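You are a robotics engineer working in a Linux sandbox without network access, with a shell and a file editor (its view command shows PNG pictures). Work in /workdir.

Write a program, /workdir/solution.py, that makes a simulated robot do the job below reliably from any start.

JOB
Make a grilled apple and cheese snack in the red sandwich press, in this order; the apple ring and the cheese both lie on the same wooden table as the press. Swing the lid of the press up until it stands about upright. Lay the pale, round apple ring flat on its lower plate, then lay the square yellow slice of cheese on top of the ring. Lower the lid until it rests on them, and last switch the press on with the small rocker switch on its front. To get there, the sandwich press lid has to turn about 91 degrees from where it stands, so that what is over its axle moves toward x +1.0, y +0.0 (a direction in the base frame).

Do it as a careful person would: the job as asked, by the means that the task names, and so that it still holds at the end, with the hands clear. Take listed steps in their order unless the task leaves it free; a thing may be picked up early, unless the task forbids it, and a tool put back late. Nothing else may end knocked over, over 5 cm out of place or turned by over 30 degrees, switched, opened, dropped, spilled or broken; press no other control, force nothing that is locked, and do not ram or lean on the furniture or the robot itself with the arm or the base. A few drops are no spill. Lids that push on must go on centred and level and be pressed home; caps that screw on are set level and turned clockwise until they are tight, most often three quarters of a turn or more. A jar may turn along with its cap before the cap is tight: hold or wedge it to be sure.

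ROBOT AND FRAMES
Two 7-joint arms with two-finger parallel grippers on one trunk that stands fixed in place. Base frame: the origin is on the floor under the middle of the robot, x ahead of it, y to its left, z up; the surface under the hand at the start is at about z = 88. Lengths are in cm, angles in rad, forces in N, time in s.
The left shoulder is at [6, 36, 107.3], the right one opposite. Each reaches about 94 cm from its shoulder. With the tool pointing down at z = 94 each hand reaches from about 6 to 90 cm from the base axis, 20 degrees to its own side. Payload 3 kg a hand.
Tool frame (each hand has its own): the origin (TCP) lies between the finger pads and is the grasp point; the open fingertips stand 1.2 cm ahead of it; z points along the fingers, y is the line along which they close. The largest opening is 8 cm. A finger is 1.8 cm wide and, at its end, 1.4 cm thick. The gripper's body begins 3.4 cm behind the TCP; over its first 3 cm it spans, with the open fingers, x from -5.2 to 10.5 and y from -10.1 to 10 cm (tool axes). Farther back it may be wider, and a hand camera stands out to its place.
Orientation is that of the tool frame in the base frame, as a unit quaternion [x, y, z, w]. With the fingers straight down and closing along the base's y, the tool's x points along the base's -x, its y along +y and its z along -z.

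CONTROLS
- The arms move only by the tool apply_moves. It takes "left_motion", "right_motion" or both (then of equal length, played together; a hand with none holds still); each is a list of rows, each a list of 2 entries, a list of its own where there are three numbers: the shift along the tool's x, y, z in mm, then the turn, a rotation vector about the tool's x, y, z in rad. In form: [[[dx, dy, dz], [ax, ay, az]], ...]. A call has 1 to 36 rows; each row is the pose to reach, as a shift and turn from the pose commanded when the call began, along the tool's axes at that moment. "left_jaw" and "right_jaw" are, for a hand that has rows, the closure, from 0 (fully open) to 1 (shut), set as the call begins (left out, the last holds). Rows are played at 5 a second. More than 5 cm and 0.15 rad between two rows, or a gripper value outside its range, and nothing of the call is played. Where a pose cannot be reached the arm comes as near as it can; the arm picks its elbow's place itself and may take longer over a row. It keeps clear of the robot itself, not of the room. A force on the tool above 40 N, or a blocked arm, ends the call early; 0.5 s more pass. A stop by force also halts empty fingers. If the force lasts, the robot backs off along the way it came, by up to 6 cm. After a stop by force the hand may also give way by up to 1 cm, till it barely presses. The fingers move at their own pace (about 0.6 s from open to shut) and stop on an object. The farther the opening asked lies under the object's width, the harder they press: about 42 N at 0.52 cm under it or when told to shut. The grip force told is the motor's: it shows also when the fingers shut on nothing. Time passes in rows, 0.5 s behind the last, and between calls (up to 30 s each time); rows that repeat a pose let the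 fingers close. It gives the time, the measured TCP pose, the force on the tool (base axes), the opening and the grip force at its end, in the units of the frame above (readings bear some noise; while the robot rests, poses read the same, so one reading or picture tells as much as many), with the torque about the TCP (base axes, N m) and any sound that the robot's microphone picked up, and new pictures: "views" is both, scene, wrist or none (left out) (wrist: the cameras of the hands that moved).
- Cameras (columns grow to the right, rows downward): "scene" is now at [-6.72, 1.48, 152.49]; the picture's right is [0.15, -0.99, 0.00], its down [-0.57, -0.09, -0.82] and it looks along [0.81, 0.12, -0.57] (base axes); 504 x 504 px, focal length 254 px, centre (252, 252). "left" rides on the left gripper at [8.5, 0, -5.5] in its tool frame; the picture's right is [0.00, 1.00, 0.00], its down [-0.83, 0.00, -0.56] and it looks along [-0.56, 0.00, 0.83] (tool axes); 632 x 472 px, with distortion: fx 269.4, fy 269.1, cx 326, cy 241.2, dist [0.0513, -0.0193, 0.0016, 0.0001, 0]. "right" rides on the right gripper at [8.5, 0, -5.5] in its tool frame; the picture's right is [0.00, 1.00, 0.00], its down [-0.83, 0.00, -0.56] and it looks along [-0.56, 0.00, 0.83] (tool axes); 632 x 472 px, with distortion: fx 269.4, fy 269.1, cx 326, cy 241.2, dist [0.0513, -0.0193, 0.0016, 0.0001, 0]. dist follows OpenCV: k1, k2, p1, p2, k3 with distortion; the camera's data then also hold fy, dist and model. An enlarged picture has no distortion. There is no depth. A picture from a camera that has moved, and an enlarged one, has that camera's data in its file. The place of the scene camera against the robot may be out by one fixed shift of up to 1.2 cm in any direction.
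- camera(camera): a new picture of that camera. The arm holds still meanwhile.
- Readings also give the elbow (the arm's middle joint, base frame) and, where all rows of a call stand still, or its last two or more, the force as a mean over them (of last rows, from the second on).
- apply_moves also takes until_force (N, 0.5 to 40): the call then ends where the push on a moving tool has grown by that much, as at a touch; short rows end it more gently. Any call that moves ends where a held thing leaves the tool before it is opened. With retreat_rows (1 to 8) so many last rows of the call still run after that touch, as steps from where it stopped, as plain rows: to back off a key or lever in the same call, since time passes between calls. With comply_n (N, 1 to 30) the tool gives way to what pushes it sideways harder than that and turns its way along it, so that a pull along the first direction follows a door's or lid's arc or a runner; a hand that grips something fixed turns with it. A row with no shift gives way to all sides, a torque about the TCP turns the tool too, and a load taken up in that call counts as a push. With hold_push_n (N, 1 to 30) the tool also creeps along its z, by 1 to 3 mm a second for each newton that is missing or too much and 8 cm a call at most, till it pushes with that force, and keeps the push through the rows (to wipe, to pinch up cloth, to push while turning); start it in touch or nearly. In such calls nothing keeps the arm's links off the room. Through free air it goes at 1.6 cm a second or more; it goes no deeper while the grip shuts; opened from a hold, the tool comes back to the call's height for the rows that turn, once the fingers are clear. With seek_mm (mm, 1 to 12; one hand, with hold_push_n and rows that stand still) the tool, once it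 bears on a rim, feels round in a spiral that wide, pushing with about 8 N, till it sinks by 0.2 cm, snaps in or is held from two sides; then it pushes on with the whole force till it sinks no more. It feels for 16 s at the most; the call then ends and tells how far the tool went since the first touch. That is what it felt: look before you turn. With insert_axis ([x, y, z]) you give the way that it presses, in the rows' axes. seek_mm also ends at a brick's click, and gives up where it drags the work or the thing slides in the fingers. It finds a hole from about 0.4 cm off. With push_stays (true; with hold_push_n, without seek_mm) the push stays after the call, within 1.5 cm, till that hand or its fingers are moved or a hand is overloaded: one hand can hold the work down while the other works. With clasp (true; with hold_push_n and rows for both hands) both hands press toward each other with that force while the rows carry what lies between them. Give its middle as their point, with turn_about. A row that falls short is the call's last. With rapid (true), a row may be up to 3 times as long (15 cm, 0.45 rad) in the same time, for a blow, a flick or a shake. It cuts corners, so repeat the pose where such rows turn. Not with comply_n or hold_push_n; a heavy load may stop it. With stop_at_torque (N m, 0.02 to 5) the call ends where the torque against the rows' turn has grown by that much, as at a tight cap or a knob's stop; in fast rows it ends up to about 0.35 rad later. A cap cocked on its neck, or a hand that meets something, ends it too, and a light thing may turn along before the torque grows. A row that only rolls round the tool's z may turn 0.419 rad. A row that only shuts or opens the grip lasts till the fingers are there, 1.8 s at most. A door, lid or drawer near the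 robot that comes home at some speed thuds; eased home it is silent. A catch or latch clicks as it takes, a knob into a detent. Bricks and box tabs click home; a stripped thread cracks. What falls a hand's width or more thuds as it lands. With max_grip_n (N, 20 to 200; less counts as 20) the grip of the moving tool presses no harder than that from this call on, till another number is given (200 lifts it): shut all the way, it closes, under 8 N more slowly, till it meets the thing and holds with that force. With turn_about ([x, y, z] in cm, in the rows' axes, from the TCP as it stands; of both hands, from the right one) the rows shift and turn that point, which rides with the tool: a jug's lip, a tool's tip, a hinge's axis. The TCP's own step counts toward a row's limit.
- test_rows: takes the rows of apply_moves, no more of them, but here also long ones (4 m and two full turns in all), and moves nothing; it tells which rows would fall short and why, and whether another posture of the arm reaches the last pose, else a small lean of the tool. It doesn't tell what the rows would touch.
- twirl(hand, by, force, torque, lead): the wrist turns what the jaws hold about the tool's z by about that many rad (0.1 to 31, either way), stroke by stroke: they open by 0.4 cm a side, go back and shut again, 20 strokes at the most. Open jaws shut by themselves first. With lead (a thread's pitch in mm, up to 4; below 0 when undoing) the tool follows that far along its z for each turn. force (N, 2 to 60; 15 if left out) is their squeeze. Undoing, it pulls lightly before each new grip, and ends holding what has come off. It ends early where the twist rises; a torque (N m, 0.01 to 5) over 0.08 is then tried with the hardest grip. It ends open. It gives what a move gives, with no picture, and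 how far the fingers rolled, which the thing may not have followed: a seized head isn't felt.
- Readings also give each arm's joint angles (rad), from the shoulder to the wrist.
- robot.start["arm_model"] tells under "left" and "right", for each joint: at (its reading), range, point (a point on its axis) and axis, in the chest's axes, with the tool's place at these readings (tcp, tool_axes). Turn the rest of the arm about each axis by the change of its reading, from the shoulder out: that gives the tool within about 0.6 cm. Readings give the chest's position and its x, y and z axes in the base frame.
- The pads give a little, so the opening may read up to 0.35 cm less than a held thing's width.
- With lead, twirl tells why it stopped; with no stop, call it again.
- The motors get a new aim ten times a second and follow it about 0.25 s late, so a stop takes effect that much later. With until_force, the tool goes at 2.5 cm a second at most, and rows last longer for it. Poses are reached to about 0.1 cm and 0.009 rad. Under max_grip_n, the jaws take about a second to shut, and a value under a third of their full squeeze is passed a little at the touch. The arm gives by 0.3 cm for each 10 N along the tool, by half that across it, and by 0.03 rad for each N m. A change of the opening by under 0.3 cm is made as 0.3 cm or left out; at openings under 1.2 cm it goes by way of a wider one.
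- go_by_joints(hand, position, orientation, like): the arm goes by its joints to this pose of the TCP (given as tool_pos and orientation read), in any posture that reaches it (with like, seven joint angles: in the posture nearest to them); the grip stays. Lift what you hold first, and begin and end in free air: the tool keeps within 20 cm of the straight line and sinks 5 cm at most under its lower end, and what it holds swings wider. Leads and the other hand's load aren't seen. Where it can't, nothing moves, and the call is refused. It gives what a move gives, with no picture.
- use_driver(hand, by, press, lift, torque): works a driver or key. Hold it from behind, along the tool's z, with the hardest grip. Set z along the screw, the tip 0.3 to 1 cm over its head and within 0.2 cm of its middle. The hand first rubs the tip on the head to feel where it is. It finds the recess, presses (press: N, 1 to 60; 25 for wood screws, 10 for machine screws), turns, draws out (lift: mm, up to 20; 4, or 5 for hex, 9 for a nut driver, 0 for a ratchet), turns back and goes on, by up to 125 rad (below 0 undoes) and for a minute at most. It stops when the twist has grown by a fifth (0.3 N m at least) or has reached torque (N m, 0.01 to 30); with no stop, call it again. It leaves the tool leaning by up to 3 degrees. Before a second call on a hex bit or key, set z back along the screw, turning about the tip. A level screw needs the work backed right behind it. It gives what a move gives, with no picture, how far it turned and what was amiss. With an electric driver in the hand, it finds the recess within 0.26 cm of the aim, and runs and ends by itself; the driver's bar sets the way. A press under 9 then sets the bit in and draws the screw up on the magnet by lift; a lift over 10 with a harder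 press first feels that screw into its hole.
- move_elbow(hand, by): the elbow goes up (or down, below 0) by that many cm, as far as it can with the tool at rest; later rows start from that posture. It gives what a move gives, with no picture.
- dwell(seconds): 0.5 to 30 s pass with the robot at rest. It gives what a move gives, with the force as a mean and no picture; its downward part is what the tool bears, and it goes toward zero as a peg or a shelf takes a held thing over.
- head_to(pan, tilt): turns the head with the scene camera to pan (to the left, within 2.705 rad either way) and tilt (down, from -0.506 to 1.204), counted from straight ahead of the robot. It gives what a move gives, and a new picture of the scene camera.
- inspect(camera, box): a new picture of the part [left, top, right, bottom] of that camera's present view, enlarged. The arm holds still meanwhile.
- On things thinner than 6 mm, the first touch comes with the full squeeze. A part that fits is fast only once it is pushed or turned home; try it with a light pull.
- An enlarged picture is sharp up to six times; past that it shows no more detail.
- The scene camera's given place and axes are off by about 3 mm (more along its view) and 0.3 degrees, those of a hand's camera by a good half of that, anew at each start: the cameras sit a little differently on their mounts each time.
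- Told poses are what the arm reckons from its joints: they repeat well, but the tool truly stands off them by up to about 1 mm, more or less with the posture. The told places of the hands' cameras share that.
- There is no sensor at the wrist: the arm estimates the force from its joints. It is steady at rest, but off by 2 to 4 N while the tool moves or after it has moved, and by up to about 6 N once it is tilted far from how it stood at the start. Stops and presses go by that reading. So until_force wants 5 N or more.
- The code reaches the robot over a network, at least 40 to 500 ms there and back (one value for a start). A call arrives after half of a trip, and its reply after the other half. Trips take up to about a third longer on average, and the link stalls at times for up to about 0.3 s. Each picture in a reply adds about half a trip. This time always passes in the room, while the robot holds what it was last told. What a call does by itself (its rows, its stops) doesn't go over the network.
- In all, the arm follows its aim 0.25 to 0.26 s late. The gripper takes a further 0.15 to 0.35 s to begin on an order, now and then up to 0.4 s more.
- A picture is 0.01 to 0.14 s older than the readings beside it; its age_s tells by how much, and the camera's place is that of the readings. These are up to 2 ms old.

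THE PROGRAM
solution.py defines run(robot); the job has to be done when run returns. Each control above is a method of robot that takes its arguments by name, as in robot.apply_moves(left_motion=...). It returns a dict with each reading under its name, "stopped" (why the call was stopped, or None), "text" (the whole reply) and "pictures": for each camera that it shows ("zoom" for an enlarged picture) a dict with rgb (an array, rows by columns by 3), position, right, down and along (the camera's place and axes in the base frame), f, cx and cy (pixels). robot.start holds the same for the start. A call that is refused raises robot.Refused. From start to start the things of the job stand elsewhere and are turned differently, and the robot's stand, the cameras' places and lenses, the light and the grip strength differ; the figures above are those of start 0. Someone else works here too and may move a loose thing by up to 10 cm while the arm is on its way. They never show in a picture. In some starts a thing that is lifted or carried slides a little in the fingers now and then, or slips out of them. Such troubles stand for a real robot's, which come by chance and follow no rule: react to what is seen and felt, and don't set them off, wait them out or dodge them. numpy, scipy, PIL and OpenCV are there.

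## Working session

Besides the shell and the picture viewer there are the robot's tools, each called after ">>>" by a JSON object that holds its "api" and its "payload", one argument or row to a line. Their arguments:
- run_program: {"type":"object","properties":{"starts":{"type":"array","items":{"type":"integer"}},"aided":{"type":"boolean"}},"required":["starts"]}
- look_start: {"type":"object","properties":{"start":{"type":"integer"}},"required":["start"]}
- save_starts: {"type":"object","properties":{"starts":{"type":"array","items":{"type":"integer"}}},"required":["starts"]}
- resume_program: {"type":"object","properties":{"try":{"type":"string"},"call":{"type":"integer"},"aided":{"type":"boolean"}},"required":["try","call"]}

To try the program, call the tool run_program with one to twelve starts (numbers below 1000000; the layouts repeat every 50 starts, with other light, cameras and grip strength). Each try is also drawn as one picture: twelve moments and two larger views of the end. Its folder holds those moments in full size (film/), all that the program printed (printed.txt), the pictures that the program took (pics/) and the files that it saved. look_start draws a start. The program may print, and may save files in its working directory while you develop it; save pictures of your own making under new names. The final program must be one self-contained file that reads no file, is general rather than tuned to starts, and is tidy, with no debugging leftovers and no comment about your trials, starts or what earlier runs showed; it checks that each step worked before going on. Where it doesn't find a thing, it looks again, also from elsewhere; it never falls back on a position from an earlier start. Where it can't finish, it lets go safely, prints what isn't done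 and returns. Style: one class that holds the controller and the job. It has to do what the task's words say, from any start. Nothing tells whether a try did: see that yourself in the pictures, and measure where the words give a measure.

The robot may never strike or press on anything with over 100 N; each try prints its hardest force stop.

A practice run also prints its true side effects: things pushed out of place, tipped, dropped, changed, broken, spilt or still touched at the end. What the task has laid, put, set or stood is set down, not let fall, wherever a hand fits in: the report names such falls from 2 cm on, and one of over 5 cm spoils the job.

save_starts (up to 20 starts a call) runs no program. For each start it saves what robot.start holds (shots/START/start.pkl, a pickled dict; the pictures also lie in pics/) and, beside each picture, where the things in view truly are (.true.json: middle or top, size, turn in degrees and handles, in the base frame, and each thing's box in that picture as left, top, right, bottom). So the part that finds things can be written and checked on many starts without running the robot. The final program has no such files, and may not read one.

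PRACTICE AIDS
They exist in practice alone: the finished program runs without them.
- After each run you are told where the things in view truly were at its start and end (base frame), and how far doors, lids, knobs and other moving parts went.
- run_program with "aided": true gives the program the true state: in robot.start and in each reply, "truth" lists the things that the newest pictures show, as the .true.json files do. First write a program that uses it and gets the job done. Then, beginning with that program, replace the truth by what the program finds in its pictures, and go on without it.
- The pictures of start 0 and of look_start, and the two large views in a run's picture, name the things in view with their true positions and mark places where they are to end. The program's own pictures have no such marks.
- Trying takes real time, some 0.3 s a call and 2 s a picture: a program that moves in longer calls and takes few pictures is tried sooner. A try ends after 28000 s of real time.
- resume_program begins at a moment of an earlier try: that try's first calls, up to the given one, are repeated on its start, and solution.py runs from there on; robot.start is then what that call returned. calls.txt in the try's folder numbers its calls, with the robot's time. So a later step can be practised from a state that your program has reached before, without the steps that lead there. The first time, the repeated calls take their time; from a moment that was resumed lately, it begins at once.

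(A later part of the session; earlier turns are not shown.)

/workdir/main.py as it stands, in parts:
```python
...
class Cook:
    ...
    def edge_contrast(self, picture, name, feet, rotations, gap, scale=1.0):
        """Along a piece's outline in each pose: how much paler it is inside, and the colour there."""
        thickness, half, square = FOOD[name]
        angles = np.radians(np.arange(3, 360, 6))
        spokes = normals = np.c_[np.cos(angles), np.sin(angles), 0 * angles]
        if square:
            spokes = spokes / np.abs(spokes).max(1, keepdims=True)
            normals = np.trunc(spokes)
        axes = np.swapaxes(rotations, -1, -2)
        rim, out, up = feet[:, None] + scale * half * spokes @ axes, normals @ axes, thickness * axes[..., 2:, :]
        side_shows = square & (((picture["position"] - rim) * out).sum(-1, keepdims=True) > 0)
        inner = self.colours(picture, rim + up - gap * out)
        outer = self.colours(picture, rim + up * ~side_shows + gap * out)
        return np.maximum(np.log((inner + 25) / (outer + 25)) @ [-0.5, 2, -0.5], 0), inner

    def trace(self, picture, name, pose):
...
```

```bash
cd /workdir; cat > patch8.py <<'E'
s=open('main.py').read()
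def rep(a,b,n=1):
    global s
    assert s.count(a)==n,(a,s.count(a))
    s=s.replace(a,b)
rep("""        return np.maximum(np.log((inner + 25) / (outer + 25)) @ [-0.5, 2, -0.5], 0), inner
""","""        step = np.log((inner + 25) / (outer + 25))
        paler, yellower = step @ [-0.5, 2, -0.5], step @ [-2.8, 4, -1.2]
        return np.maximum(np.maximum(paler, yellower), 0), inner
""")
rep("how much paler it is inside, and the colour there.","how much paler or yellower it is inside, and that colour.")
open('main.py','w').write(s)
E
python patch8.py; awk 'length>120' main.py; cp main.py main_v5.py; cp main.py solution.py; sed -n '395,730p' main.py
```

```text
    def fit_piece(self, pictures, name, centre):
        """From two close pictures, find a piece at any height and tilt: the best guesses breed."""
        feet = np.concatenate([self.grid([*centre[:2], z], 30, 1.5) for z in TABLE + np.arange(0.5, 8, 2)])
        feet = feet[np.all([self.yellow(picture, self.colours(picture, feet)) for picture in pictures], 0)]
        if len(feet) == 0:
            return None
        random = np.random.default_rng(self.tries[name])
        feet = random.choice(feet, 400)
        turns = Rotation.from_euler("zyz", random.uniform(0, [360, 65, 360], (400, 3)), degrees=True).as_matrix()
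        for gap, keep in zip(np.geomspace(1.2, 0.16, 40), np.geomspace(400, 12, 40).astype(int)):
            count, brood = len(feet), 4000 // len(feet)
            nudge = (random.normal(0, gap, (count, brood, 6)) * np.linspace(0, 1, brood)[:, None]).reshape(-1, 6)
            feet = feet.repeat(brood, 0) + nudge[:, :3]
            turns = Rotation.from_rotvec(nudge[:, 3:] / 2).as_matrix() @ turns.repeat(brood, 0)
            edges = [self.edge_contrast(picture, name, feet, turns, gap) for picture in pictures]
            contrast = np.array([step * self.yellow(p, inner) for p, (step, inner) in zip(pictures, edges)])
            possible = (turns[:, 2, 2] > 0.2) & (feet[:, 2] - 3.3 * np.hypot(*turns[:, :2, 2].T) > TABLE - 0.8)
            score = np.tanh(contrast / 0.25).mean((0, 2)) * possible
            best = score.reshape(count, brood).argmax(1) + brood * np.arange(count)
            best = best[np.argsort(-score[best])[:keep]]
            feet, turns = feet[best], turns[best]
        return (feet[0], turns[0]) if (contrast[:, best[0]] > 0.1).mean() > 0.76 else None

    def spot_anywhere(self, pictures, name):
        """Where two cameras agree on a piece: on the ring in the press, on the plate or on the table."""
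        places = [(self.on_press(PLATE), 12), (self.on_press([-30, -4, TABLE]), 42)]
        if name == "cheese" and self.stack is not None:
            places.insert(0, (self.stack, 9))
        for centre, radius in places:
            found = filter(None, (self.spot(picture, name, centre, radius) for picture in pictures))
            for one, other in combinations(found, 2):
                if np.linalg.norm(one[0] - other[0]) < 2.5:
                    return one
        return None

    def search(self, name):
        """Look from above for a piece that is hidden, leans, or lies against the other one."""
        for x, y in ((-32, 0), (-43, 0), (-30, -22), (-30, 22)):
            place = self.on_press([x, y, 112])
            hand, pictures = "left" if place[1] > 0 else "right", []
            self.bring(hand, (place - [0, 10 * SIDE[hand], 0], self.pointing()))
            for side in (-10, 10):
                self.travel(hand, (place + [0, side * SIDE[hand], 0], self.pointing()), hold=2)
                pictures.append(self.look(hand))
            self.withdraw()
            found = self.fit_piece(pictures, name, place + [8, 0, 0])
            if found:
                return found
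        raise RuntimeError(f"the {name} was not found")

    def find(self, pictures, name):
        """Every third try does not trust the view from afar."""
        self.tries[name] += 1
        return (self.tries[name] % 3 and self.spot_anywhere(pictures, name)) or self.search(name)

    def other_food(self, pictures, grid, centre):
        """Which points of a grid are covered by food, leaving out the piece at the centre."""
        votes = sum(self.yellow(picture, self.colours(picture, grid + 0.7 * UP)) for picture in pictures)
        return (votes >= 2) & (np.linalg.norm((grid - centre)[..., :2], axis=-1) > 4.5)

    def obstacles(self, pictures, name, centre):
        """The top points of what stands around a piece: the press, crockery and the other piece."""
        ground = TABLE if centre[2] < PLATE[2] - 0.5 else PLATE[2]
        grid = self.grid([*centre[:2], ground], 16, 0.5)
        beside = np.linalg.norm((grid - centre)[..., :2], axis=-1) > 4.5
        thickness = next(FOOD[other][0] for other in FOOD if other != name)
        top, footing = np.where(self.other_food(pictures, grid, centre), ground + thickness, 0), None
        for height in np.arange(0.75, 14, 0.5):
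            layer = grid + height * UP
            pale, bare = 0, False
            for picture in pictures:
                colours = self.colours(picture, layer)
                r, g, b = np.moveaxis(colours, -1, 0)
                saturation = (r - b) / np.maximum(r, 1) / self.wood[picture["camera"]][1]
                pale = pale + ((saturation < 0.7) & (r > 110))
                bare = bare | ((saturation > 0.85) & (r > 60) & (g > 0.6 * r)) | self.yellow(picture, colours)
            solid = (pale >= 2) & ~bare & beside
            if footing is None:
                footing = cv2.dilate(solid.astype(np.uint8), np.ones((11, 11), np.uint8)) > 0
            press = self.press_distance(layer.reshape(-1, 3), self.press).min(0).reshape(top.shape) < 0
            top[solid & footing | press] = ground + height + 0.25
        return np.c_[grid[top > 0][:, :2], top[top > 0]]

    def grasp(self, piece, angle, offset):
        """Fingers down on two sides of a piece, their tips as low as what it lies on allows."""
        (foot, rotation), lean, facing = piece, self.lean(piece), self.pointing(yaw=angle)
        floors = [level for level in LEVELS if level < foot[2] + 0.3 - 2 * lean]
        height = max(TABLE, *floors, foot[2] - 0.3 - lean ** 2) + GRASP_HEIGHT
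        return self.at_height((foot + 0.3 * rotation[:, 2] + offset * facing[:, 0], facing), height)

    def choose_grasp(self, piece, square, obstacles):
        """The hand's yaw and offset that close along a level line with the most room, and that room."""
        if square:
            edges = [np.degrees(np.arctan2(-x, y)) for x, y, _ in (*piece[1].T[:2], *-piece[1].T[:2])]
            options = [(edge + skew, offset, 0.06 * abs(skew) + (0.35 + self.lean(piece)) * abs(offset))
                       for edge, skew, offset in product(edges, (0, -7, 7, -13, 13), (0, -1, 1, -1.8, 1.8))]
        else:
            options = [(angle, 0, 0) for angle in range(-120, 121, 10)]
        rated = []
        for angle, offset, cost in options:
            place, facing = self.grasp(piece, angle, offset)
            room = self.box_distance((obstacles - place) @ facing, HAND[:, :1], HAND[:, 1:]).min(initial=1.5)
            cost += 0.004 * abs(angle) + 4 * abs(piece[1][:, 2] @ facing[:, 1])
            rated.append((abs(angle) <= 120, room - cost, angle, offset, room))
        return max(rated)[2:]

    # ------------------------------------------------------------------- the lid

    def handle_pose(self, hand, lid):
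        """The fingers across the handle bar, with the camera outward, at this angle of the lid."""
        bar = HINGE + self.turn("y", lid) @ (BAR - HINGE + [0, 5.5 * SIDE[hand], 0])
        facing = self.pointing(np.interp(lid, [40, 100], [55, 30]), self.press[2], 90 * SIDE[hand])
        return self.backed((self.on_press(bar), facing), -0.2)

    def swing_lid(self, goal):
        """Take the handle loosely, so that it can turn in the fingers; lead it to the goal, or else back."""
        hand = "left" if self.press[1] > -1 else "right"
        self.bring(hand, self.backed(self.handle_pose(hand, self.press[3]), 11), width=4.2)
        if not self.fit_press([self.look(hand)], self.press):
            return
        start = np.clip(self.press[3], 0, LID_UPRIGHT)
        grasp = self.handle_pose(hand, start)
        self.travel(hand, self.backed(grasp, 4))
        reached = self.move(hand, grasp, step=0.5, until_force=10, touching=True)
        if reached and 1.6 < self.set_width(hand, 0.0, max_grip_n=20) < 2.8:
            self.set_width(hand, 2.65)
            last = goal if goal > start else goal + 6
            eased = start + (last - start) * (1 - np.cos(np.linspace(0, np.pi, 36))) / 2
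            arc = [self.handle_pose(hand, lid) for lid in eased]
            if not self.move(hand, *arc, touching=True):
                passed = np.argmin([np.linalg.norm(p - self.aim[hand][0]) for p, _ in arc])
                self.move(hand, *arc[passed::-1], step=1, touching=True)
            elif goal < start:
                self.move(hand, self.handle_pose(hand, goal - 2.3), step=0.25, width=3.6, touching=True)
        self.set_width(hand, 4.4)
        self.travel(hand, self.backed(self.aim[hand], 11), step=2)

    def open_lid(self):
        self.swing_lid(LID_UPRIGHT)
        self.survey()
        return self.press[3] > 85

    def close_lid(self):
        self.swing_lid(LID_ON_FOOD)
        self.survey()
        return abs(self.press[3] - LID_ON_FOOD) < 2

    # ------------------------------------------------------------------ the food

    def holding(self, hand):
        return self.set_width(hand, 0.0, max_grip_n=20) > 4.8

    def slide_clear(self, hand, piece, obstacles):
        """Set the shut fingertips on a piece that is hemmed in, and draw it into the open."""
        ways = [self.turn("z", angle) @ [5.0, 0, 0] for angle in range(0, 360, 15)]
        edge = self.press[0] - (48 if piece[0][2] < PLATE[2] - 0.5 else 17)
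        way = max((way for way in ways if (piece[0] + way)[0] > edge), default=ways[0],
                  key=lambda way: sum(np.linalg.norm((obstacles - piece[0] - k * way)[:, :2], axis=1).min(initial=9)
                                      for k in (0.5, 1)))
        angle, _, _ = self.choose_grasp((piece[0] + UP, np.eye(3)), False, obstacles)
        touch = piece[0] + 1.2 * UP, self.pointing(yaw=angle)
        self.travel(hand, self.at_height(self.aim[hand], touch[0][2] + 11), step=2)
        self.travel(hand, self.raised(touch, 11), width=0.3, hold=3)
        if self.move(hand, self.raised(touch, 2 + 4 * self.lean(piece)), step=1, hold=2, until_force=8):
            self.move(hand, touch, step=0.15, until_force=5)
            p, r = self.aim[hand]
            self.move(hand, (p + way, r), step=0.4, hold_push_n=5)
        self.travel(hand, self.raised(self.aim[hand], 9), step=2)

    def pick(self, hand, name, pictures, piece):
        """Take a piece by its edges, looking again on the way down. Gives its pose in the tool frame."""
        *choice, _ = self.choose_grasp(piece, name == "cheese", self.obstacles(pictures, name, piece[0]))
        self.bring(hand, self.raised(self.grasp(piece, *choice), 11))
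        for height in (3.0, 0.0):
            picture = self.look(hand)
            seen = self.trace(picture, name, piece)
            if not seen or np.linalg.norm(seen[0] - piece[0]) > 1 + height:
                return None
            piece = seen
            if height:
                obstacles = self.obstacles(pictures + [picture], name, piece[0])
                *choice, room = self.choose_grasp(piece, name == "cheese", obstacles)
                self.travel(hand, self.raised(self.grasp(piece, *choice), 11))
            grasp = self.grasp(piece, *choice)
            if room > -0.1:
                self.move(hand, self.raised(grasp, height), step=1 if height else 0.4, hold=2, until_force=8)
            if self.aim[hand][0][2] > grasp[0][2] + height + 0.6:
                self.slide_clear(hand, piece, obstacles)
                return None
        p, r = self.measured(hand)
        if self.holding(hand):
            return (piece[0] - p) @ r, r.T @ piece[1]
        self.set_width(hand, 8.0)
        return None

    def lowering(self, hand, held, goal):
        """The hand's poses that tip a held piece over its lowest edge until it lies flat at the goal."""
        facing, lean = self.pointing(yaw=self.press[2] - CORNER_FIRST * SIDE[hand]), self.lean(held)
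        downhill = facing @ held[1][:, 2] * [1, 1, 0] / max(lean, 0.01)
        arc = [goal - facing @ held[0] + 3.3 * ((1 - np.cos(tilt)) * downhill + np.sin(tilt) * UP)
               for tilt in np.linspace(0, np.arcsin(lean), 1 + int(6 * lean))[::-1]]
        return [self.at_height((p, facing), max(p[2] + 0.05, goal[2] + 1.3)) for p in arc]

    def put(self, hand, held, goal):
        """Carry the held piece over the goal and set it down there, or else on what is under it."""
        poses = self.lowering(hand, held, goal)
        over = self.raised(poses[0], 2.0)
        for _ in range(3):
            arrived = self.move(hand, self.at_height(self.aim[hand], over[0][2]), over, step=2, hold=2)
            kept = self.holding(hand)
            if arrived or not kept:
                break
        if kept:
            if not arrived:
                poses = [self.at_height(self.aim[hand], TABLE + GRASP_HEIGHT)]
            if not self.move(hand, *poses, step=0.4, hold=2, until_force=6 + 14 * self.lean(held)):
                self.move(hand, poses[-1], step=0.2, hold=2, until_force=6)
        self.set_width(hand, 8.0)
        self.travel(hand, self.raised(self.aim[hand], 9), step=2, hold=2)

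    def lay(self, name, pictures, piece, goal, tolerance):
        """Move a piece to the goal. Gives where it is then seen to lie, if that is near enough."""
        hand = min(SIDE, key=lambda h: max(np.linalg.norm(p[:2] - SHOULDER[h]) for p in (piece[0], goal)))
        held = self.pick(hand, name, pictures, piece)
        if held is None:
            return None
        self.put(hand, held, goal)
        seen = self.trace(self.look(hand), name, (goal, self.turn("z", self.press[2] + CORNER_FIRST)))
        return seen[0] if seen and np.linalg.norm(seen[0] - goal) < tolerance else None

    def lay_ring(self):
        """On the middle of the plate, or beside the cheese if that is in the way."""
        pictures, self.stack = self.survey(), None
        ring, plate = self.find(pictures, "apple ring"), self.grid(self.on_press(PLATE), 9.5, 0.5)
        covered = plate[self.other_food(pictures, plate, ring[0])]
        goal = min((self.on_press(PLATE + [0, y, 0]) for y in (0, 3, -3, 6, -6, 9, -9)),
                   key=lambda place: (np.linalg.norm(covered - place, axis=1) < 6).sum() // 20)
        foot = self.lay("apple ring", pictures, ring, goal, 1.8)
        if foot is not None:
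            self.stack = foot + FOOD["apple ring"][0] * UP
        return foot is not None

    def ring_astray(self, pictures):
        ring = self.spot_anywhere(pictures, "apple ring")
        return self.stack is None or bool(ring and np.linalg.norm((ring[0] - self.stack)[:2]) > 1.5)

    def lay_cheese(self):
        pictures = self.survey()
        if self.ring_astray(pictures):
            self.lay_ring()
            return False
        foot = self.lay("cheese", pictures, self.find(pictures, "cheese"), self.stack, 1.2)
        return foot is not None and not self.ring_astray(self.survey())

    # ---------------------------------------------------------------- the switch

    def lamp_lit(self, hand):
        self.bring(hand, (self.on_press([-40, LAMP[1], 102]), self.pointing(yaw=self.press[2])))
        picture = self.look(hand)
        self.fit_press([picture], self.press)
        y, z = np.meshgrid(np.arange(-2, 2.01, 0.1), np.arange(-0.5, 0.51, 0.1))
        white = self.colours(picture, self.on_press(LAMP + np.stack([0 * y, y, z], -1))).min(-1)
        return white[:, 12:29].max() > np.median(white, axis=1).max() + 55

    def switch_on(self):
        """With one fingertip, from under the handle, press the rocker's lower half till it clicks."""
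        def tip(ahead, down=0.0):
            return (self.on_press(ROCKER + [ahead - 1.13, -4.36, 1.45 - down]),
                    self.pointing(32, self.press[2] - 8, 160))

        self.bring("left", self.backed(tip(-1), 10))
        self.fit_press([self.look("left")], self.press)
        if self.move("left", self.backed(tip(-1), 10), tip(-1), step=1, hold=1, until_force=8):
            force = 0.0
            for depth in np.arange(0.1, 2.0, 0.15):
                pushed = self.move("left", tip(depth, 0.03 * min(force, 14)), step=0.3, hold=1, touching=True)
                force = -self.state["left_contact_force"][0]
                if not pushed or force > 27 or "click" in self.state["text"]:
                    break
        self.travel("left", tip(-1), self.backed(tip(-1), 10), step=1.5)
        return self.lamp_lit("left")

    # ------------------------------------------------------------------- the job

    def get_ready(self):
        self.find_press()
        for hand in SIDE:
            self.park(hand)
        self.survey()
        return True

    def persist(self, step, attempts):
        """Repeat a step until it has seen that it worked."""
        for _ in range(attempts):
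            try:
                self.withdraw()
                if step():
                    return True
            except (RuntimeError, self.robot.Refused) as trouble:
                print(f"Trouble: {trouble}.")
        return False

    def cook(self):
        steps = [("find the press", self.get_ready, 2), ("open the lid", self.open_lid, 4),
                 ("lay the apple ring on the plate", self.lay_ring, 10),
                 ("lay the cheese on the ring", self.lay_cheese, 10),
                 ("lower the lid", self.close_lid, 4), ("switch the press on", self.switch_on, 3)]
        while steps and self.persist(*steps[0][1:]):
            steps.pop(0)
        undone = [step[0] for step in steps]
        if not self.persist(self.withdraw, 2):
            undone.append("take the hands away")
        print(f"Not done: {'; '.join(undone)}." if undone else "The snack is in the press and the press is on.")


def run(robot):
    Cook(robot).cook()
```

```bash
cd /workdir; cmp main.py solution.py && echo same; wc -l solution.py; ls; ls runs | tail -5
```

```text
same
711 solution.py
base.py
dbg.py
ev.py
ex1.py
ex10.py
ex11.py
ex2.py
ex3.py
ex4.py
ex5.py
ex6.py
ex7.py
ex8.py
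ex9.py
geo.py
kin.py
lst.py
main.py
main_v1.py
main_v2.py
main_v3.py
main_v4.py
main_v5.py
mont.py
parts.pkl
patch1.py
patch2.py
patch3.py
patch4.py
patch5.py
patch6.py
patch7.py
patch8.py
per.py
pics
rows.py
runs
sh.py
sh2.py
shots
sm.sh
solution.py
start0
sw.pkl
t1.py
t10.py
t11.py
t12.py
t13.py
t14.py
t15.py
t16.py
t17.py
t18.py
t19.py
t2.py
t20.py
t21.py
t22.py
t23.py
t24.py
t25.py
t26.py
t27.py
t28.py
t3.py
t4.py
t5.py
t6.py
t7.py
t8.py
t9.py
v
viz.py
026_start264
026_start266
026_start267
026_start268
026_start270
```

```bash
cd /workdir; cat solution.py | sed -n 1,380p
```

```text
"""Grill an apple ring with cheese: open the press, stack the food, close it, switch it on.

Lengths are in cm, angles in degrees, forces in N. A pose is (position, rotation matrix).
The press frame has its origin on the floor under the middle of the hinge, x toward the back.
"""
from itertools import combinations, product

import cv2
import numpy as np
from scipy.spatial.transform import Rotation

TABLE = 88.0
UP = np.array([0.0, 0.0, 1.0])
SIDE = {"left": 1, "right": -1}
SHOULDER = {"left": (6.0, 36.0), "right": (6.0, -36.0)}

# The press as rounded boxes: low corner, high corner, rounding, rides on the lid, is red.
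PRESS = [
    ((-24.85, -14.85, 89.0), (-2.1, 14.85, 92.6), 1.65, False, True),     # base shell
    ((-23.65, -13.7, 92.4), (-3.25, 13.7, 93.55), 0.35, False, False),    # lower plate
    ((-24.85, -14.85, 95.55), (-2.1, 14.85, 100.05), 1.85, True, True),   # lid shell
    ((-23.65, -13.7, 94.8), (-3.25, 13.7, 95.8), 0.35, True, False),      # upper plate
    ((-31.1, -10.4, 95.5), (-29.0, 10.4, 97.6), 1.04, True, False),       # handle bar
    ((-30.0, 9.35, 95.85), (-23.0, 11.45, 97.95), 1.04, True, False),     # its two arms
    ((-30.0, -11.45, 95.85), (-23.0, -9.35, 97.95), 1.04, True, False),
]
LOW, HIGH, ROUNDING, ON_LID, IS_RED = (np.array(column) for column in zip(*PRESS))
HINGE = np.array([0.0, 0.0, 95.1])
BAR = np.array([-30.05, 0.0, 96.55])
PLATE = np.array([-13.5, 0.0, 93.8])
ROCKER = np.array([-25.85, -11.0, 90.1])
LAMP = np.array([-25.0, -8.4, 90.8])
LID_UPRIGHT, LID_ON_FOOD = 100.0, 3.1

# Thickness, half the width of the yellow top, is square.
FOOD = {"apple ring": (0.6, 3.1, False), "cheese": (0.9, 3.24, True)}
GRASP_HEIGHT = 1.35
CORNER_FIRST = 45.0    # a corner goes toward the hinge, as the lid can wedge a straight edge out of the press
LEVELS = (TABLE + 0.9, PLATE[2], PLATE[2] + 0.6)    # the tops of the cheese, the plate and the ring on it

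# The open hand in its tool frame, as boxes that reach back along the wrist.
HAND = np.array([
    ((-0.9, 4.0, -30), (0.9, 5.4, 1.2)), ((-0.9, -5.4, -30), (0.9, -4.0, 1.2)),
    ((-1.0, -6.7, -30), (1.0, 6.7, -1.2)), ((-1.85, -10.1, -30), (1.85, 10.1, -3.45)),
    ((-5.2, -2.0, -30), (3.2, 2.0, -4.4)), ((0.0, -1.3, -30), (10.6, 1.3, -4.8)),
])


class Cook:
    def __init__(self, robot):
        self.robot = robot
        self.state = robot.start
        self.aim = {hand: self.measured(hand) for hand in SIDE}
        self.press = None      # x and y of the hinge, yaw, lid angle
        self.wood = {}         # hue of the table, for each camera
        self.stack = None      # where the ring lies on the plate
        self.away = []         # the hands that have left their parking places
        self.tries = dict.fromkeys(FOOD, 0)

    # ------------------------------------------------------------------ geometry

    @staticmethod
    def turn(axis, degrees):
        return Rotation.from_euler(axis, degrees, degrees=True).as_matrix()

    def pointing(self, pitch=90.0, yaw=0.0, roll=0.0):
        """Fingers `pitch` below level toward `yaw`; at no roll the camera is on the near side."""
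        return self.turn("z", yaw) @ self.turn("y", pitch + 90) @ self.turn("z", roll)

    @staticmethod
    def backed(pose, distance):
        return pose[0] - distance * pose[1][:, 2], pose[1]

    @staticmethod
    def raised(pose, height):
        return pose[0] + height * UP, pose[1]

    @staticmethod
    def at_height(pose, z):
        return np.array([*pose[0][:2], z]), pose[1]

    @staticmethod
    def lean(pose):
        return np.linalg.norm(pose[1][:2, 2])

    @staticmethod
    def box_distance(points, low, high, rounding=0.0):
        out = np.abs(points - (low + high) / 2) - (high - low) / 2 + rounding
        inside = np.minimum(out.max(-1, keepdims=True), 0)
        return (np.linalg.norm(np.maximum(out, 0), axis=-1, keepdims=True) + inside - rounding)[..., 0]

    def on_press(self, point):
        return np.asarray(point, float) @ self.turn("z", self.press[2]).T + [*self.press[:2], 0]

    def press_distance(self, points, press):
        """Signed distance of the points from each part of the press, as parts by points."""
        local = (points - [*press[:2], 0]) @ self.turn("z", press[2])
        local = np.where(ON_LID[:, None, None], (local - HINGE) @ self.turn("y", press[3]) + HINGE, local)
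        return self.box_distance(local, LOW[:, None], HIGH[:, None], ROUNDING[:, None, None])

    # -------------------------------------------------------------------- motion

    def measured(self, hand):
        return (np.array(self.state[hand + "_tool_pos"], float),
                Rotation.from_quat(self.state[hand + "_orientation"]).as_matrix())

    def move(self, hand, *poses, step=4.0, hold=0, width=None, touching=False, **options):
        """Go through the poses, `step` cm a row. Tells whether the hand got there unstopped."""
        path, (p, r) = [], self.aim[hand]
        for q, s in poses:
            spin = Rotation.from_matrix(r.T @ s).as_rotvec()
            count = max(1, int(np.ceil(max(np.linalg.norm(q - p) / step, np.linalg.norm(spin) / 0.13))))
            path += [(p + (q - p) * k, r @ Rotation.from_rotvec(spin * k).as_matrix())
                     for k in np.arange(1, count + 1) / count]
            p, r = q, s
        path += [(p, r)] * hold
        if width is not None:
            options[hand + "_jaw"] = 1 - width / 8
        for first in range(0, len(path), 36):
            (p, r), part = self.aim[hand], path[first:first + 36]
            rows = [[(10 * (q - p) @ r).tolist(), Rotation.from_matrix(r.T @ s).as_rotvec().tolist()]
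                    for q, s in part]
            self.state = self.robot.apply_moves(**{hand + "_motion": rows}, **options)
            self.aim[hand] = part[-1]
            p, r = self.measured(hand)
            miss = np.linalg.norm(p - part[-1][0]) + 12 * Rotation.from_matrix(r.T @ part[-1][1]).magnitude()
            failed = bool(self.state["stopped"]) or miss > 2.0
            if failed or not touching:
                self.aim[hand] = p, r
            if failed:
                return False
        return True

    def travel(self, hand, *poses, **options):
        if not self.move(hand, *poses, **options):
            raise RuntimeError(f"the {hand} hand did not get through ({self.state['stopped'] or 'out of reach'})")

    def set_width(self, hand, width, **options):
        self.move(hand, self.aim[hand], width=width, hold=6, touching=True, **options)
        return self.state[hand + "_grip_width"]

    def park(self, hand, outward=0.0):
        """Up and out to its own side, with the camera on the table in front of the press."""
        place = np.array([34.0, (36.0 + outward) * SIDE[hand], 130.0])
        ahead = self.on_press([-32, -4, TABLE]) - place
        slant = np.degrees(np.arctan2(np.hypot(*ahead[:2]), -ahead[2]))
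        facing = self.pointing(min(90, 110 - slant), np.degrees(np.arctan2(ahead[1], ahead[0])))
        p, r = self.aim[hand]
        above = np.array([min(p[0], place[0] + 20), p[1], max(p[2], 122)])
        self.travel(hand, self.at_height((p, r), max(p[2], 110)), (above, self.half_upright(r)),
                    (place, facing), width=8.0)

    def withdraw(self):
        while self.away:
            self.park(self.away[-1])
            self.away.pop()
        return True

    def half_upright(self, rotation):
        """Halfway between a rotation and fingers down, so that wide turns unwind the way they came."""
        spin = Rotation.from_matrix(self.pointing().T @ rotation).as_rotvec()
        return self.pointing() @ Rotation.from_rotvec(spin / 2).as_matrix()

    def bring(self, hand, pose, width=8.0):
        """Come down on a pose from above. The other hand makes room if that is on its side."""
        p, r = pose
        other, crossing = "right" if hand == "left" else "left", -SIDE[hand] * p[1]
        if crossing > 6:
            self.park(other, crossing)
        self.away = [other, hand] if crossing > 6 or other in self.away else [hand]
        above = np.array([np.clip(p[0], 36, 54), p[1], max(p[2], 122)])
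        self.travel(hand, (above, self.half_upright(r)), self.at_height(pose, max(p[2], 110)), width=width, hold=1)
        self.travel(hand, pose, step=1, hold=2, until_force=12)

    # ------------------------------------------------------------------- cameras

    def look(self, camera):
        return dict(self.robot.camera(camera=camera)["pictures"][camera], camera=camera)

    @staticmethod
    def lens(picture):
        matrix = np.array([[picture["f"], 0, picture["cx"] - 0.5],
                           [0, picture.get("fy", picture["f"]), picture["cy"] - 0.5], [0, 0, 1]])
        axes = np.array([picture["right"], picture["down"], picture["along"]], float)
        return matrix, np.array(picture.get("dist", np.zeros(5)), float), axes

    def rays(self, picture, pixels):
        matrix, distortion, axes = self.lens(picture)
        flat = cv2.undistortPoints(pixels.reshape(-1, 1, 2), matrix, distortion)[:, 0]
        rays = np.c_[flat, np.ones(len(flat))] @ axes
        return rays / np.linalg.norm(rays, axis=1, keepdims=True)

    def colours(self, picture, points):
        """The colour that the picture shows at each point of a grid; black where out of view."""
        matrix, (k1, k2, p1, p2, k3), axes = self.lens(picture)
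        x, y, depth = np.moveaxis((points - picture["position"]) @ axes.T, -1, 0)
        x, y = x / np.maximum(depth, 1e-3), y / np.maximum(depth, 1e-3)
        r = np.minimum(x * x + y * y, 3.0)
        gain = 1 + r * (k1 + r * (k2 + r * k3))
        u = (x * gain + 2 * p1 * x * y + p2 * (r + 2 * x * x)) * matrix[0, 0] + matrix[0, 2]
        v = (y * gain + 2 * p2 * x * y + p1 * (r + 2 * y * y)) * matrix[1, 1] + matrix[1, 2]
        pixels = np.where((r < 3.0)[..., None], np.stack([u, v], -1), -9).astype(np.float32)
        smooth = cv2.GaussianBlur(picture["rgb"].astype(np.float32), (0, 0), 0.8)
        return cv2.remap(smooth, pixels, None, cv2.INTER_LINEAR)

    @staticmethod
    def grid(centre, radius, cell):
        """A level square of points around the centre, x along the columns and y along the rows."""
        ticks = np.arange(-radius, radius + cell / 2, cell)
        return np.stack([*np.meshgrid(ticks, ticks), np.zeros((len(ticks),) * 2)], -1) + centre

    @staticmethod
    def red(colours):
        r, g, b = np.moveaxis(colours, -1, 0)
        return (r > 30) & (g < 0.58 * r) & (g - b < 0.28 * (r - b))

    def yellow(self, picture, colours):
        r, g, b = np.moveaxis(colours, -1, 0)
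        hue = self.wood[picture["camera"]][0]
        return (g - b - hue * (r - b) > 0.028 * (r + 40)) & (r - b > 0.12 * r) & (r > 50)

    def learn_wood(self, picture):
        """Note the table's colour in this camera, against which food and crockery stand out."""
        colours = self.colours(picture, self.grid(self.on_press([-38, -8, TABLE]), 14, 0.5)).reshape(-1, 3)
        r, g, b = colours[(colours[:, 0] > 60) & (colours[:, 0] < 250)].T
        if len(r) > 300:
            self.wood[picture["camera"]] = np.median((g - b) / np.maximum(r - b, 1)), np.median(1 - b / r)

    # ----------------------------------------------------------- finding the press

    def outline_rays(self, picture, press):
        """Sight lines along red or black edges near the press: origin, direction, outward, is red."""
        image = cv2.GaussianBlur(picture["rgb"].astype(np.float32), (0, 0), 0.8)
        gx, gy = cv2.Sobel(image, -1, 1, 0), cv2.Sobel(image, -1, 0, 1)
        v, u = np.nonzero(cv2.Canny(gx.astype(np.int16), gy.astype(np.int16), 25, 50, L2gradient=True))
        pixels = np.c_[u, v].astype(float)
        middle = np.array([*press[:2], 0]) + self.turn("z", press[2]) @ [-13, 0, 103] - picture["position"]
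        near = np.flatnonzero(np.linalg.norm(np.cross(middle, self.rays(picture, pixels)), axis=1) < 31)
        near = near[::1 + len(near) // 12000]
        pixels, v, u = pixels[near], v[near], u[near]
        strength = np.hypot(gx, gy)
        channel = strength[v, u].argmax(1)
        normal = np.c_[gx[v, u, channel], gy[v, u, channel]] / strength[v, u, channel][:, None]

        def at(field, offset):
            return cv2.remap(field, (pixels + offset * normal)[None].astype(np.float32), None, cv2.INTER_LINEAR)[0]

        before, peak, after = (at(strength.max(2), offset) for offset in (-1, 0, 1))
        shift = (before - after) / np.minimum(2 * (before - 2 * peak + after), -1e-6)
        pixels += normal * np.clip(shift, -0.7, 0.7)[:, None]
        rays = self.rays(picture, pixels)
        outward = np.cross(self.rays(picture, pixels + normal[:, ::-1] * [1, -1]), rays)
        outward /= np.linalg.norm(outward, axis=1, keepdims=True)
        outward *= np.sign(((self.rays(picture, pixels + normal) - rays) * outward).sum(1, keepdims=True))
        found = []
        for sign in (1, -1):
            inner, outer = at(image, -2.5 * sign), at(image, 2.5 * sign)
            warmth = inner[:, 0] - inner[:, 1]
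            red = self.red(inner) & ~self.red(outer)
            black = ((inner[:, 0] < 110) & (warmth < 22) & (outer[:, 0] > inner[:, 0] + 15)
                     & (outer[:, 0] - outer[:, 1] > warmth + 12))
            origin = np.broadcast_to(picture["position"], rays.shape)
            found.append(np.c_[origin, rays, sign * outward, red][red | black])
        found = np.concatenate(found)
        return found[::1 + len(found) // 1000]

    def outline_misfit(self, lines, press):
        """By how much each sight line misses grazing the press, where, and on which part."""
        origin, ray, outward, red = lines[:, :3], lines[:, 3:6], lines[:, 6:9], lines[:, 9] > 0
        depth = np.full((len(PRESS), len(lines), 1), 64.0)
        for stride in 32 / 2.0 ** np.arange(11):
            points = origin + ray * depth
            slope = self.press_distance(points + 0.01 * ray, press) - self.press_distance(points, press)
            depth -= stride * np.sign(slope)[..., None]
        miss = self.press_distance(points, press)
        points = points + outward * (1 - miss)[..., None]
        fits = (IS_RED[:, None] == red) & (self.press_distance(points, press) > 0.8)
        miss = np.where(fits, miss, 50.0)
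        index = np.abs(miss).argmin(0), np.arange(len(lines))
        return miss[index], points[index], index

    def fit_press(self, pictures, guess, tolerances=(1, 0.6, 0.4, 0.25, 0.2, 0.15, 0.15), any_lid=False):
        """Shift the model until its outline lies on the pictures' edges; keep it if enough do."""
        press = np.array(guess, float)
        lines = np.concatenate([self.outline_rays(picture, press) for picture in pictures])
        if len(lines) < 100:
            return False
        if any_lid:
            press[3] = max(range(0, 101, 4), key=lambda lid: np.exp(
                -self.outline_misfit(lines[::3], [*press[:3], lid])[0] ** 2).sum())
        for tolerance in tolerances:
            miss, points, index = self.outline_misfit(lines, press)
            weight = 1 / (1 + (miss / tolerance) ** 2) ** 2
            here = self.press_distance(points, press)[index]
            slopes = np.array([self.press_distance(points, press + nudge)[index] - here
                               for nudge in 0.01 * np.eye(4)]) / 0.01
            press -= np.linalg.solve(slopes * weight @ slopes.T + 0.3 * np.eye(4), slopes * weight @ miss)
        if (np.abs(miss) < 0.35).mean() < 0.17:
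            return False
        self.press = press
        return True

    def find_press(self):
        """The shut press is the one red patch of its size; the hand cameras then fix its pose."""
        for head in (None, (0.0, 0.7), (0.5, 0.7), (-0.5, 0.7)):
            if head:
                self.robot.head_to(pan=head[0], tilt=head[1])
            hands = [self.look(hand) for hand in SIDE]
            for picture in [self.look("scene")] + hands:
                grid = self.grid([65, 0, 98.5], 60, 0.5)
                mask = self.red(self.colours(picture, grid)).astype(np.uint8)
                for contour in cv2.findContours(mask, cv2.RETR_EXTERNAL, cv2.CHAIN_APPROX_SIMPLE)[0]:
                    centre, size, angle = cv2.minAreaRect(contour)
                    if not 450 < cv2.contourArea(contour) / 4 < 1100 or max(size) / 2 > 42:
                        continue
                    yaw = (angle + 45) % 90 - 45
                    hinge = grid[0, 0] + [centre[0] / 2, centre[1] / 2, 0] + self.turn("z", yaw) @ [13.5, 0, 0]
                    if self.fit_press(hands, [*hinge[:2], yaw, 0], (3, 2, 2, 1.5, 1, 1, 0.6, 0.4, 0.3, 0.2)):
                        return
        raise RuntimeError("the sandwich press was not found")

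    def survey(self):
        """With both hands parked, look from all sides and bring the press's pose up to date."""
        self.withdraw()
        pictures = [self.look(camera) for camera in ("left", "right", "scene")]
        if not (self.fit_press(pictures[:2], self.press, any_lid=True)
                or self.fit_press(pictures[:2], self.press, (6, 5, 4, 3, 2, 2, 1.5, 1, 0.6, 0.4, 0.2))):
            self.find_press()
        for picture in pictures:
            self.learn_wood(picture)
        return pictures

    # ------------------------------------------------------------ finding the food

    def spot(self, picture, name, centre, radius):
        """Look for a yellow patch of a piece's shape at the centre's height. Gives its underside's pose."""
        thickness, half, square = FOOD[name]
        cell, fill = 0.15, 0.98 if square else 0.79
        grid = self.grid(centre, radius, cell)
        top = self.colours(picture, grid + thickness * UP)
        mask = self.yellow(picture, top)
        if square:
            mask &= self.yellow(picture, self.colours(picture, grid + 0.2 * UP))
        mask = cv2.morphologyEx(mask.astype(np.uint8), cv2.MORPH_OPEN, np.ones((3, 3), np.uint8))
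        best, least = None, 1.0
        for contour in cv2.findContours(mask, cv2.RETR_EXTERNAL, cv2.CHAIN_APPROX_SIMPLE)[0]:
            hull = cv2.convexHull(contour)
            middle, size, yaw = cv2.minAreaRect(hull)
            if min(size) * cell < 4:
                continue
            covered = cv2.contourArea(hull)
            error = np.linalg.norm([np.log(covered / fill * (cell / half / 2) ** 2) / 0.35,
                                    np.log(size[0] / size[1]) / 0.3, (covered / size[0] / size[1] - fill) / 0.11,
                                    (1 - cv2.contourArea(contour) / covered) / 0.3])
            foot = grid[0, 0] + [middle[0] * cell, middle[1] * cell, 0]
            out = np.linalg.norm(grid - foot, axis=-1)
            holed = np.median(top[out < 0.7, 1]) < 0.955 * np.median(top[abs(out - 1.4) < 0.25, 1])
            if error < least and holed != square:
                best, least = (foot, self.turn("z", yaw)), error
        return best

    def edge_contrast(self, picture, name, feet, rotations, gap, scale=1.0):
        """Along a piece's outline in each pose: how much paler or yellower it is inside, and that colour."""
        thickness, half, square = FOOD[name]
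        angles = np.radians(np.arange(3, 360, 6))
        spokes = normals = np.c_[np.cos(angles), np.sin(angles), 0 * angles]
        if square:
            spokes = spokes / np.abs(spokes).max(1, keepdims=True)
            normals = np.trunc(spokes)
        axes = np.swapaxes(rotations, -1, -2)
        rim, out, up = feet[:, None] + scale * half * spokes @ axes, normals @ axes, thickness * axes[..., 2:, :]
        side_shows = square & (((picture["position"] - rim) * out).sum(-1, keepdims=True) > 0)
        inner = self.colours(picture, rim + up - gap * out)
        outer = self.colours(picture, rim + up * ~side_shows + gap * out)
        step = np.log((inner + 25) / (outer + 25))
        paler, yellower = step @ [-0.5, 2, -0.5], step @ [-2.8, 4, -1.2]
        return np.maximum(np.maximum(paler, yellower), 0), inner

    def trace(self, picture, name, pose):
        """In a close picture, slide the piece's outline onto the edges near where it is expected."""
```

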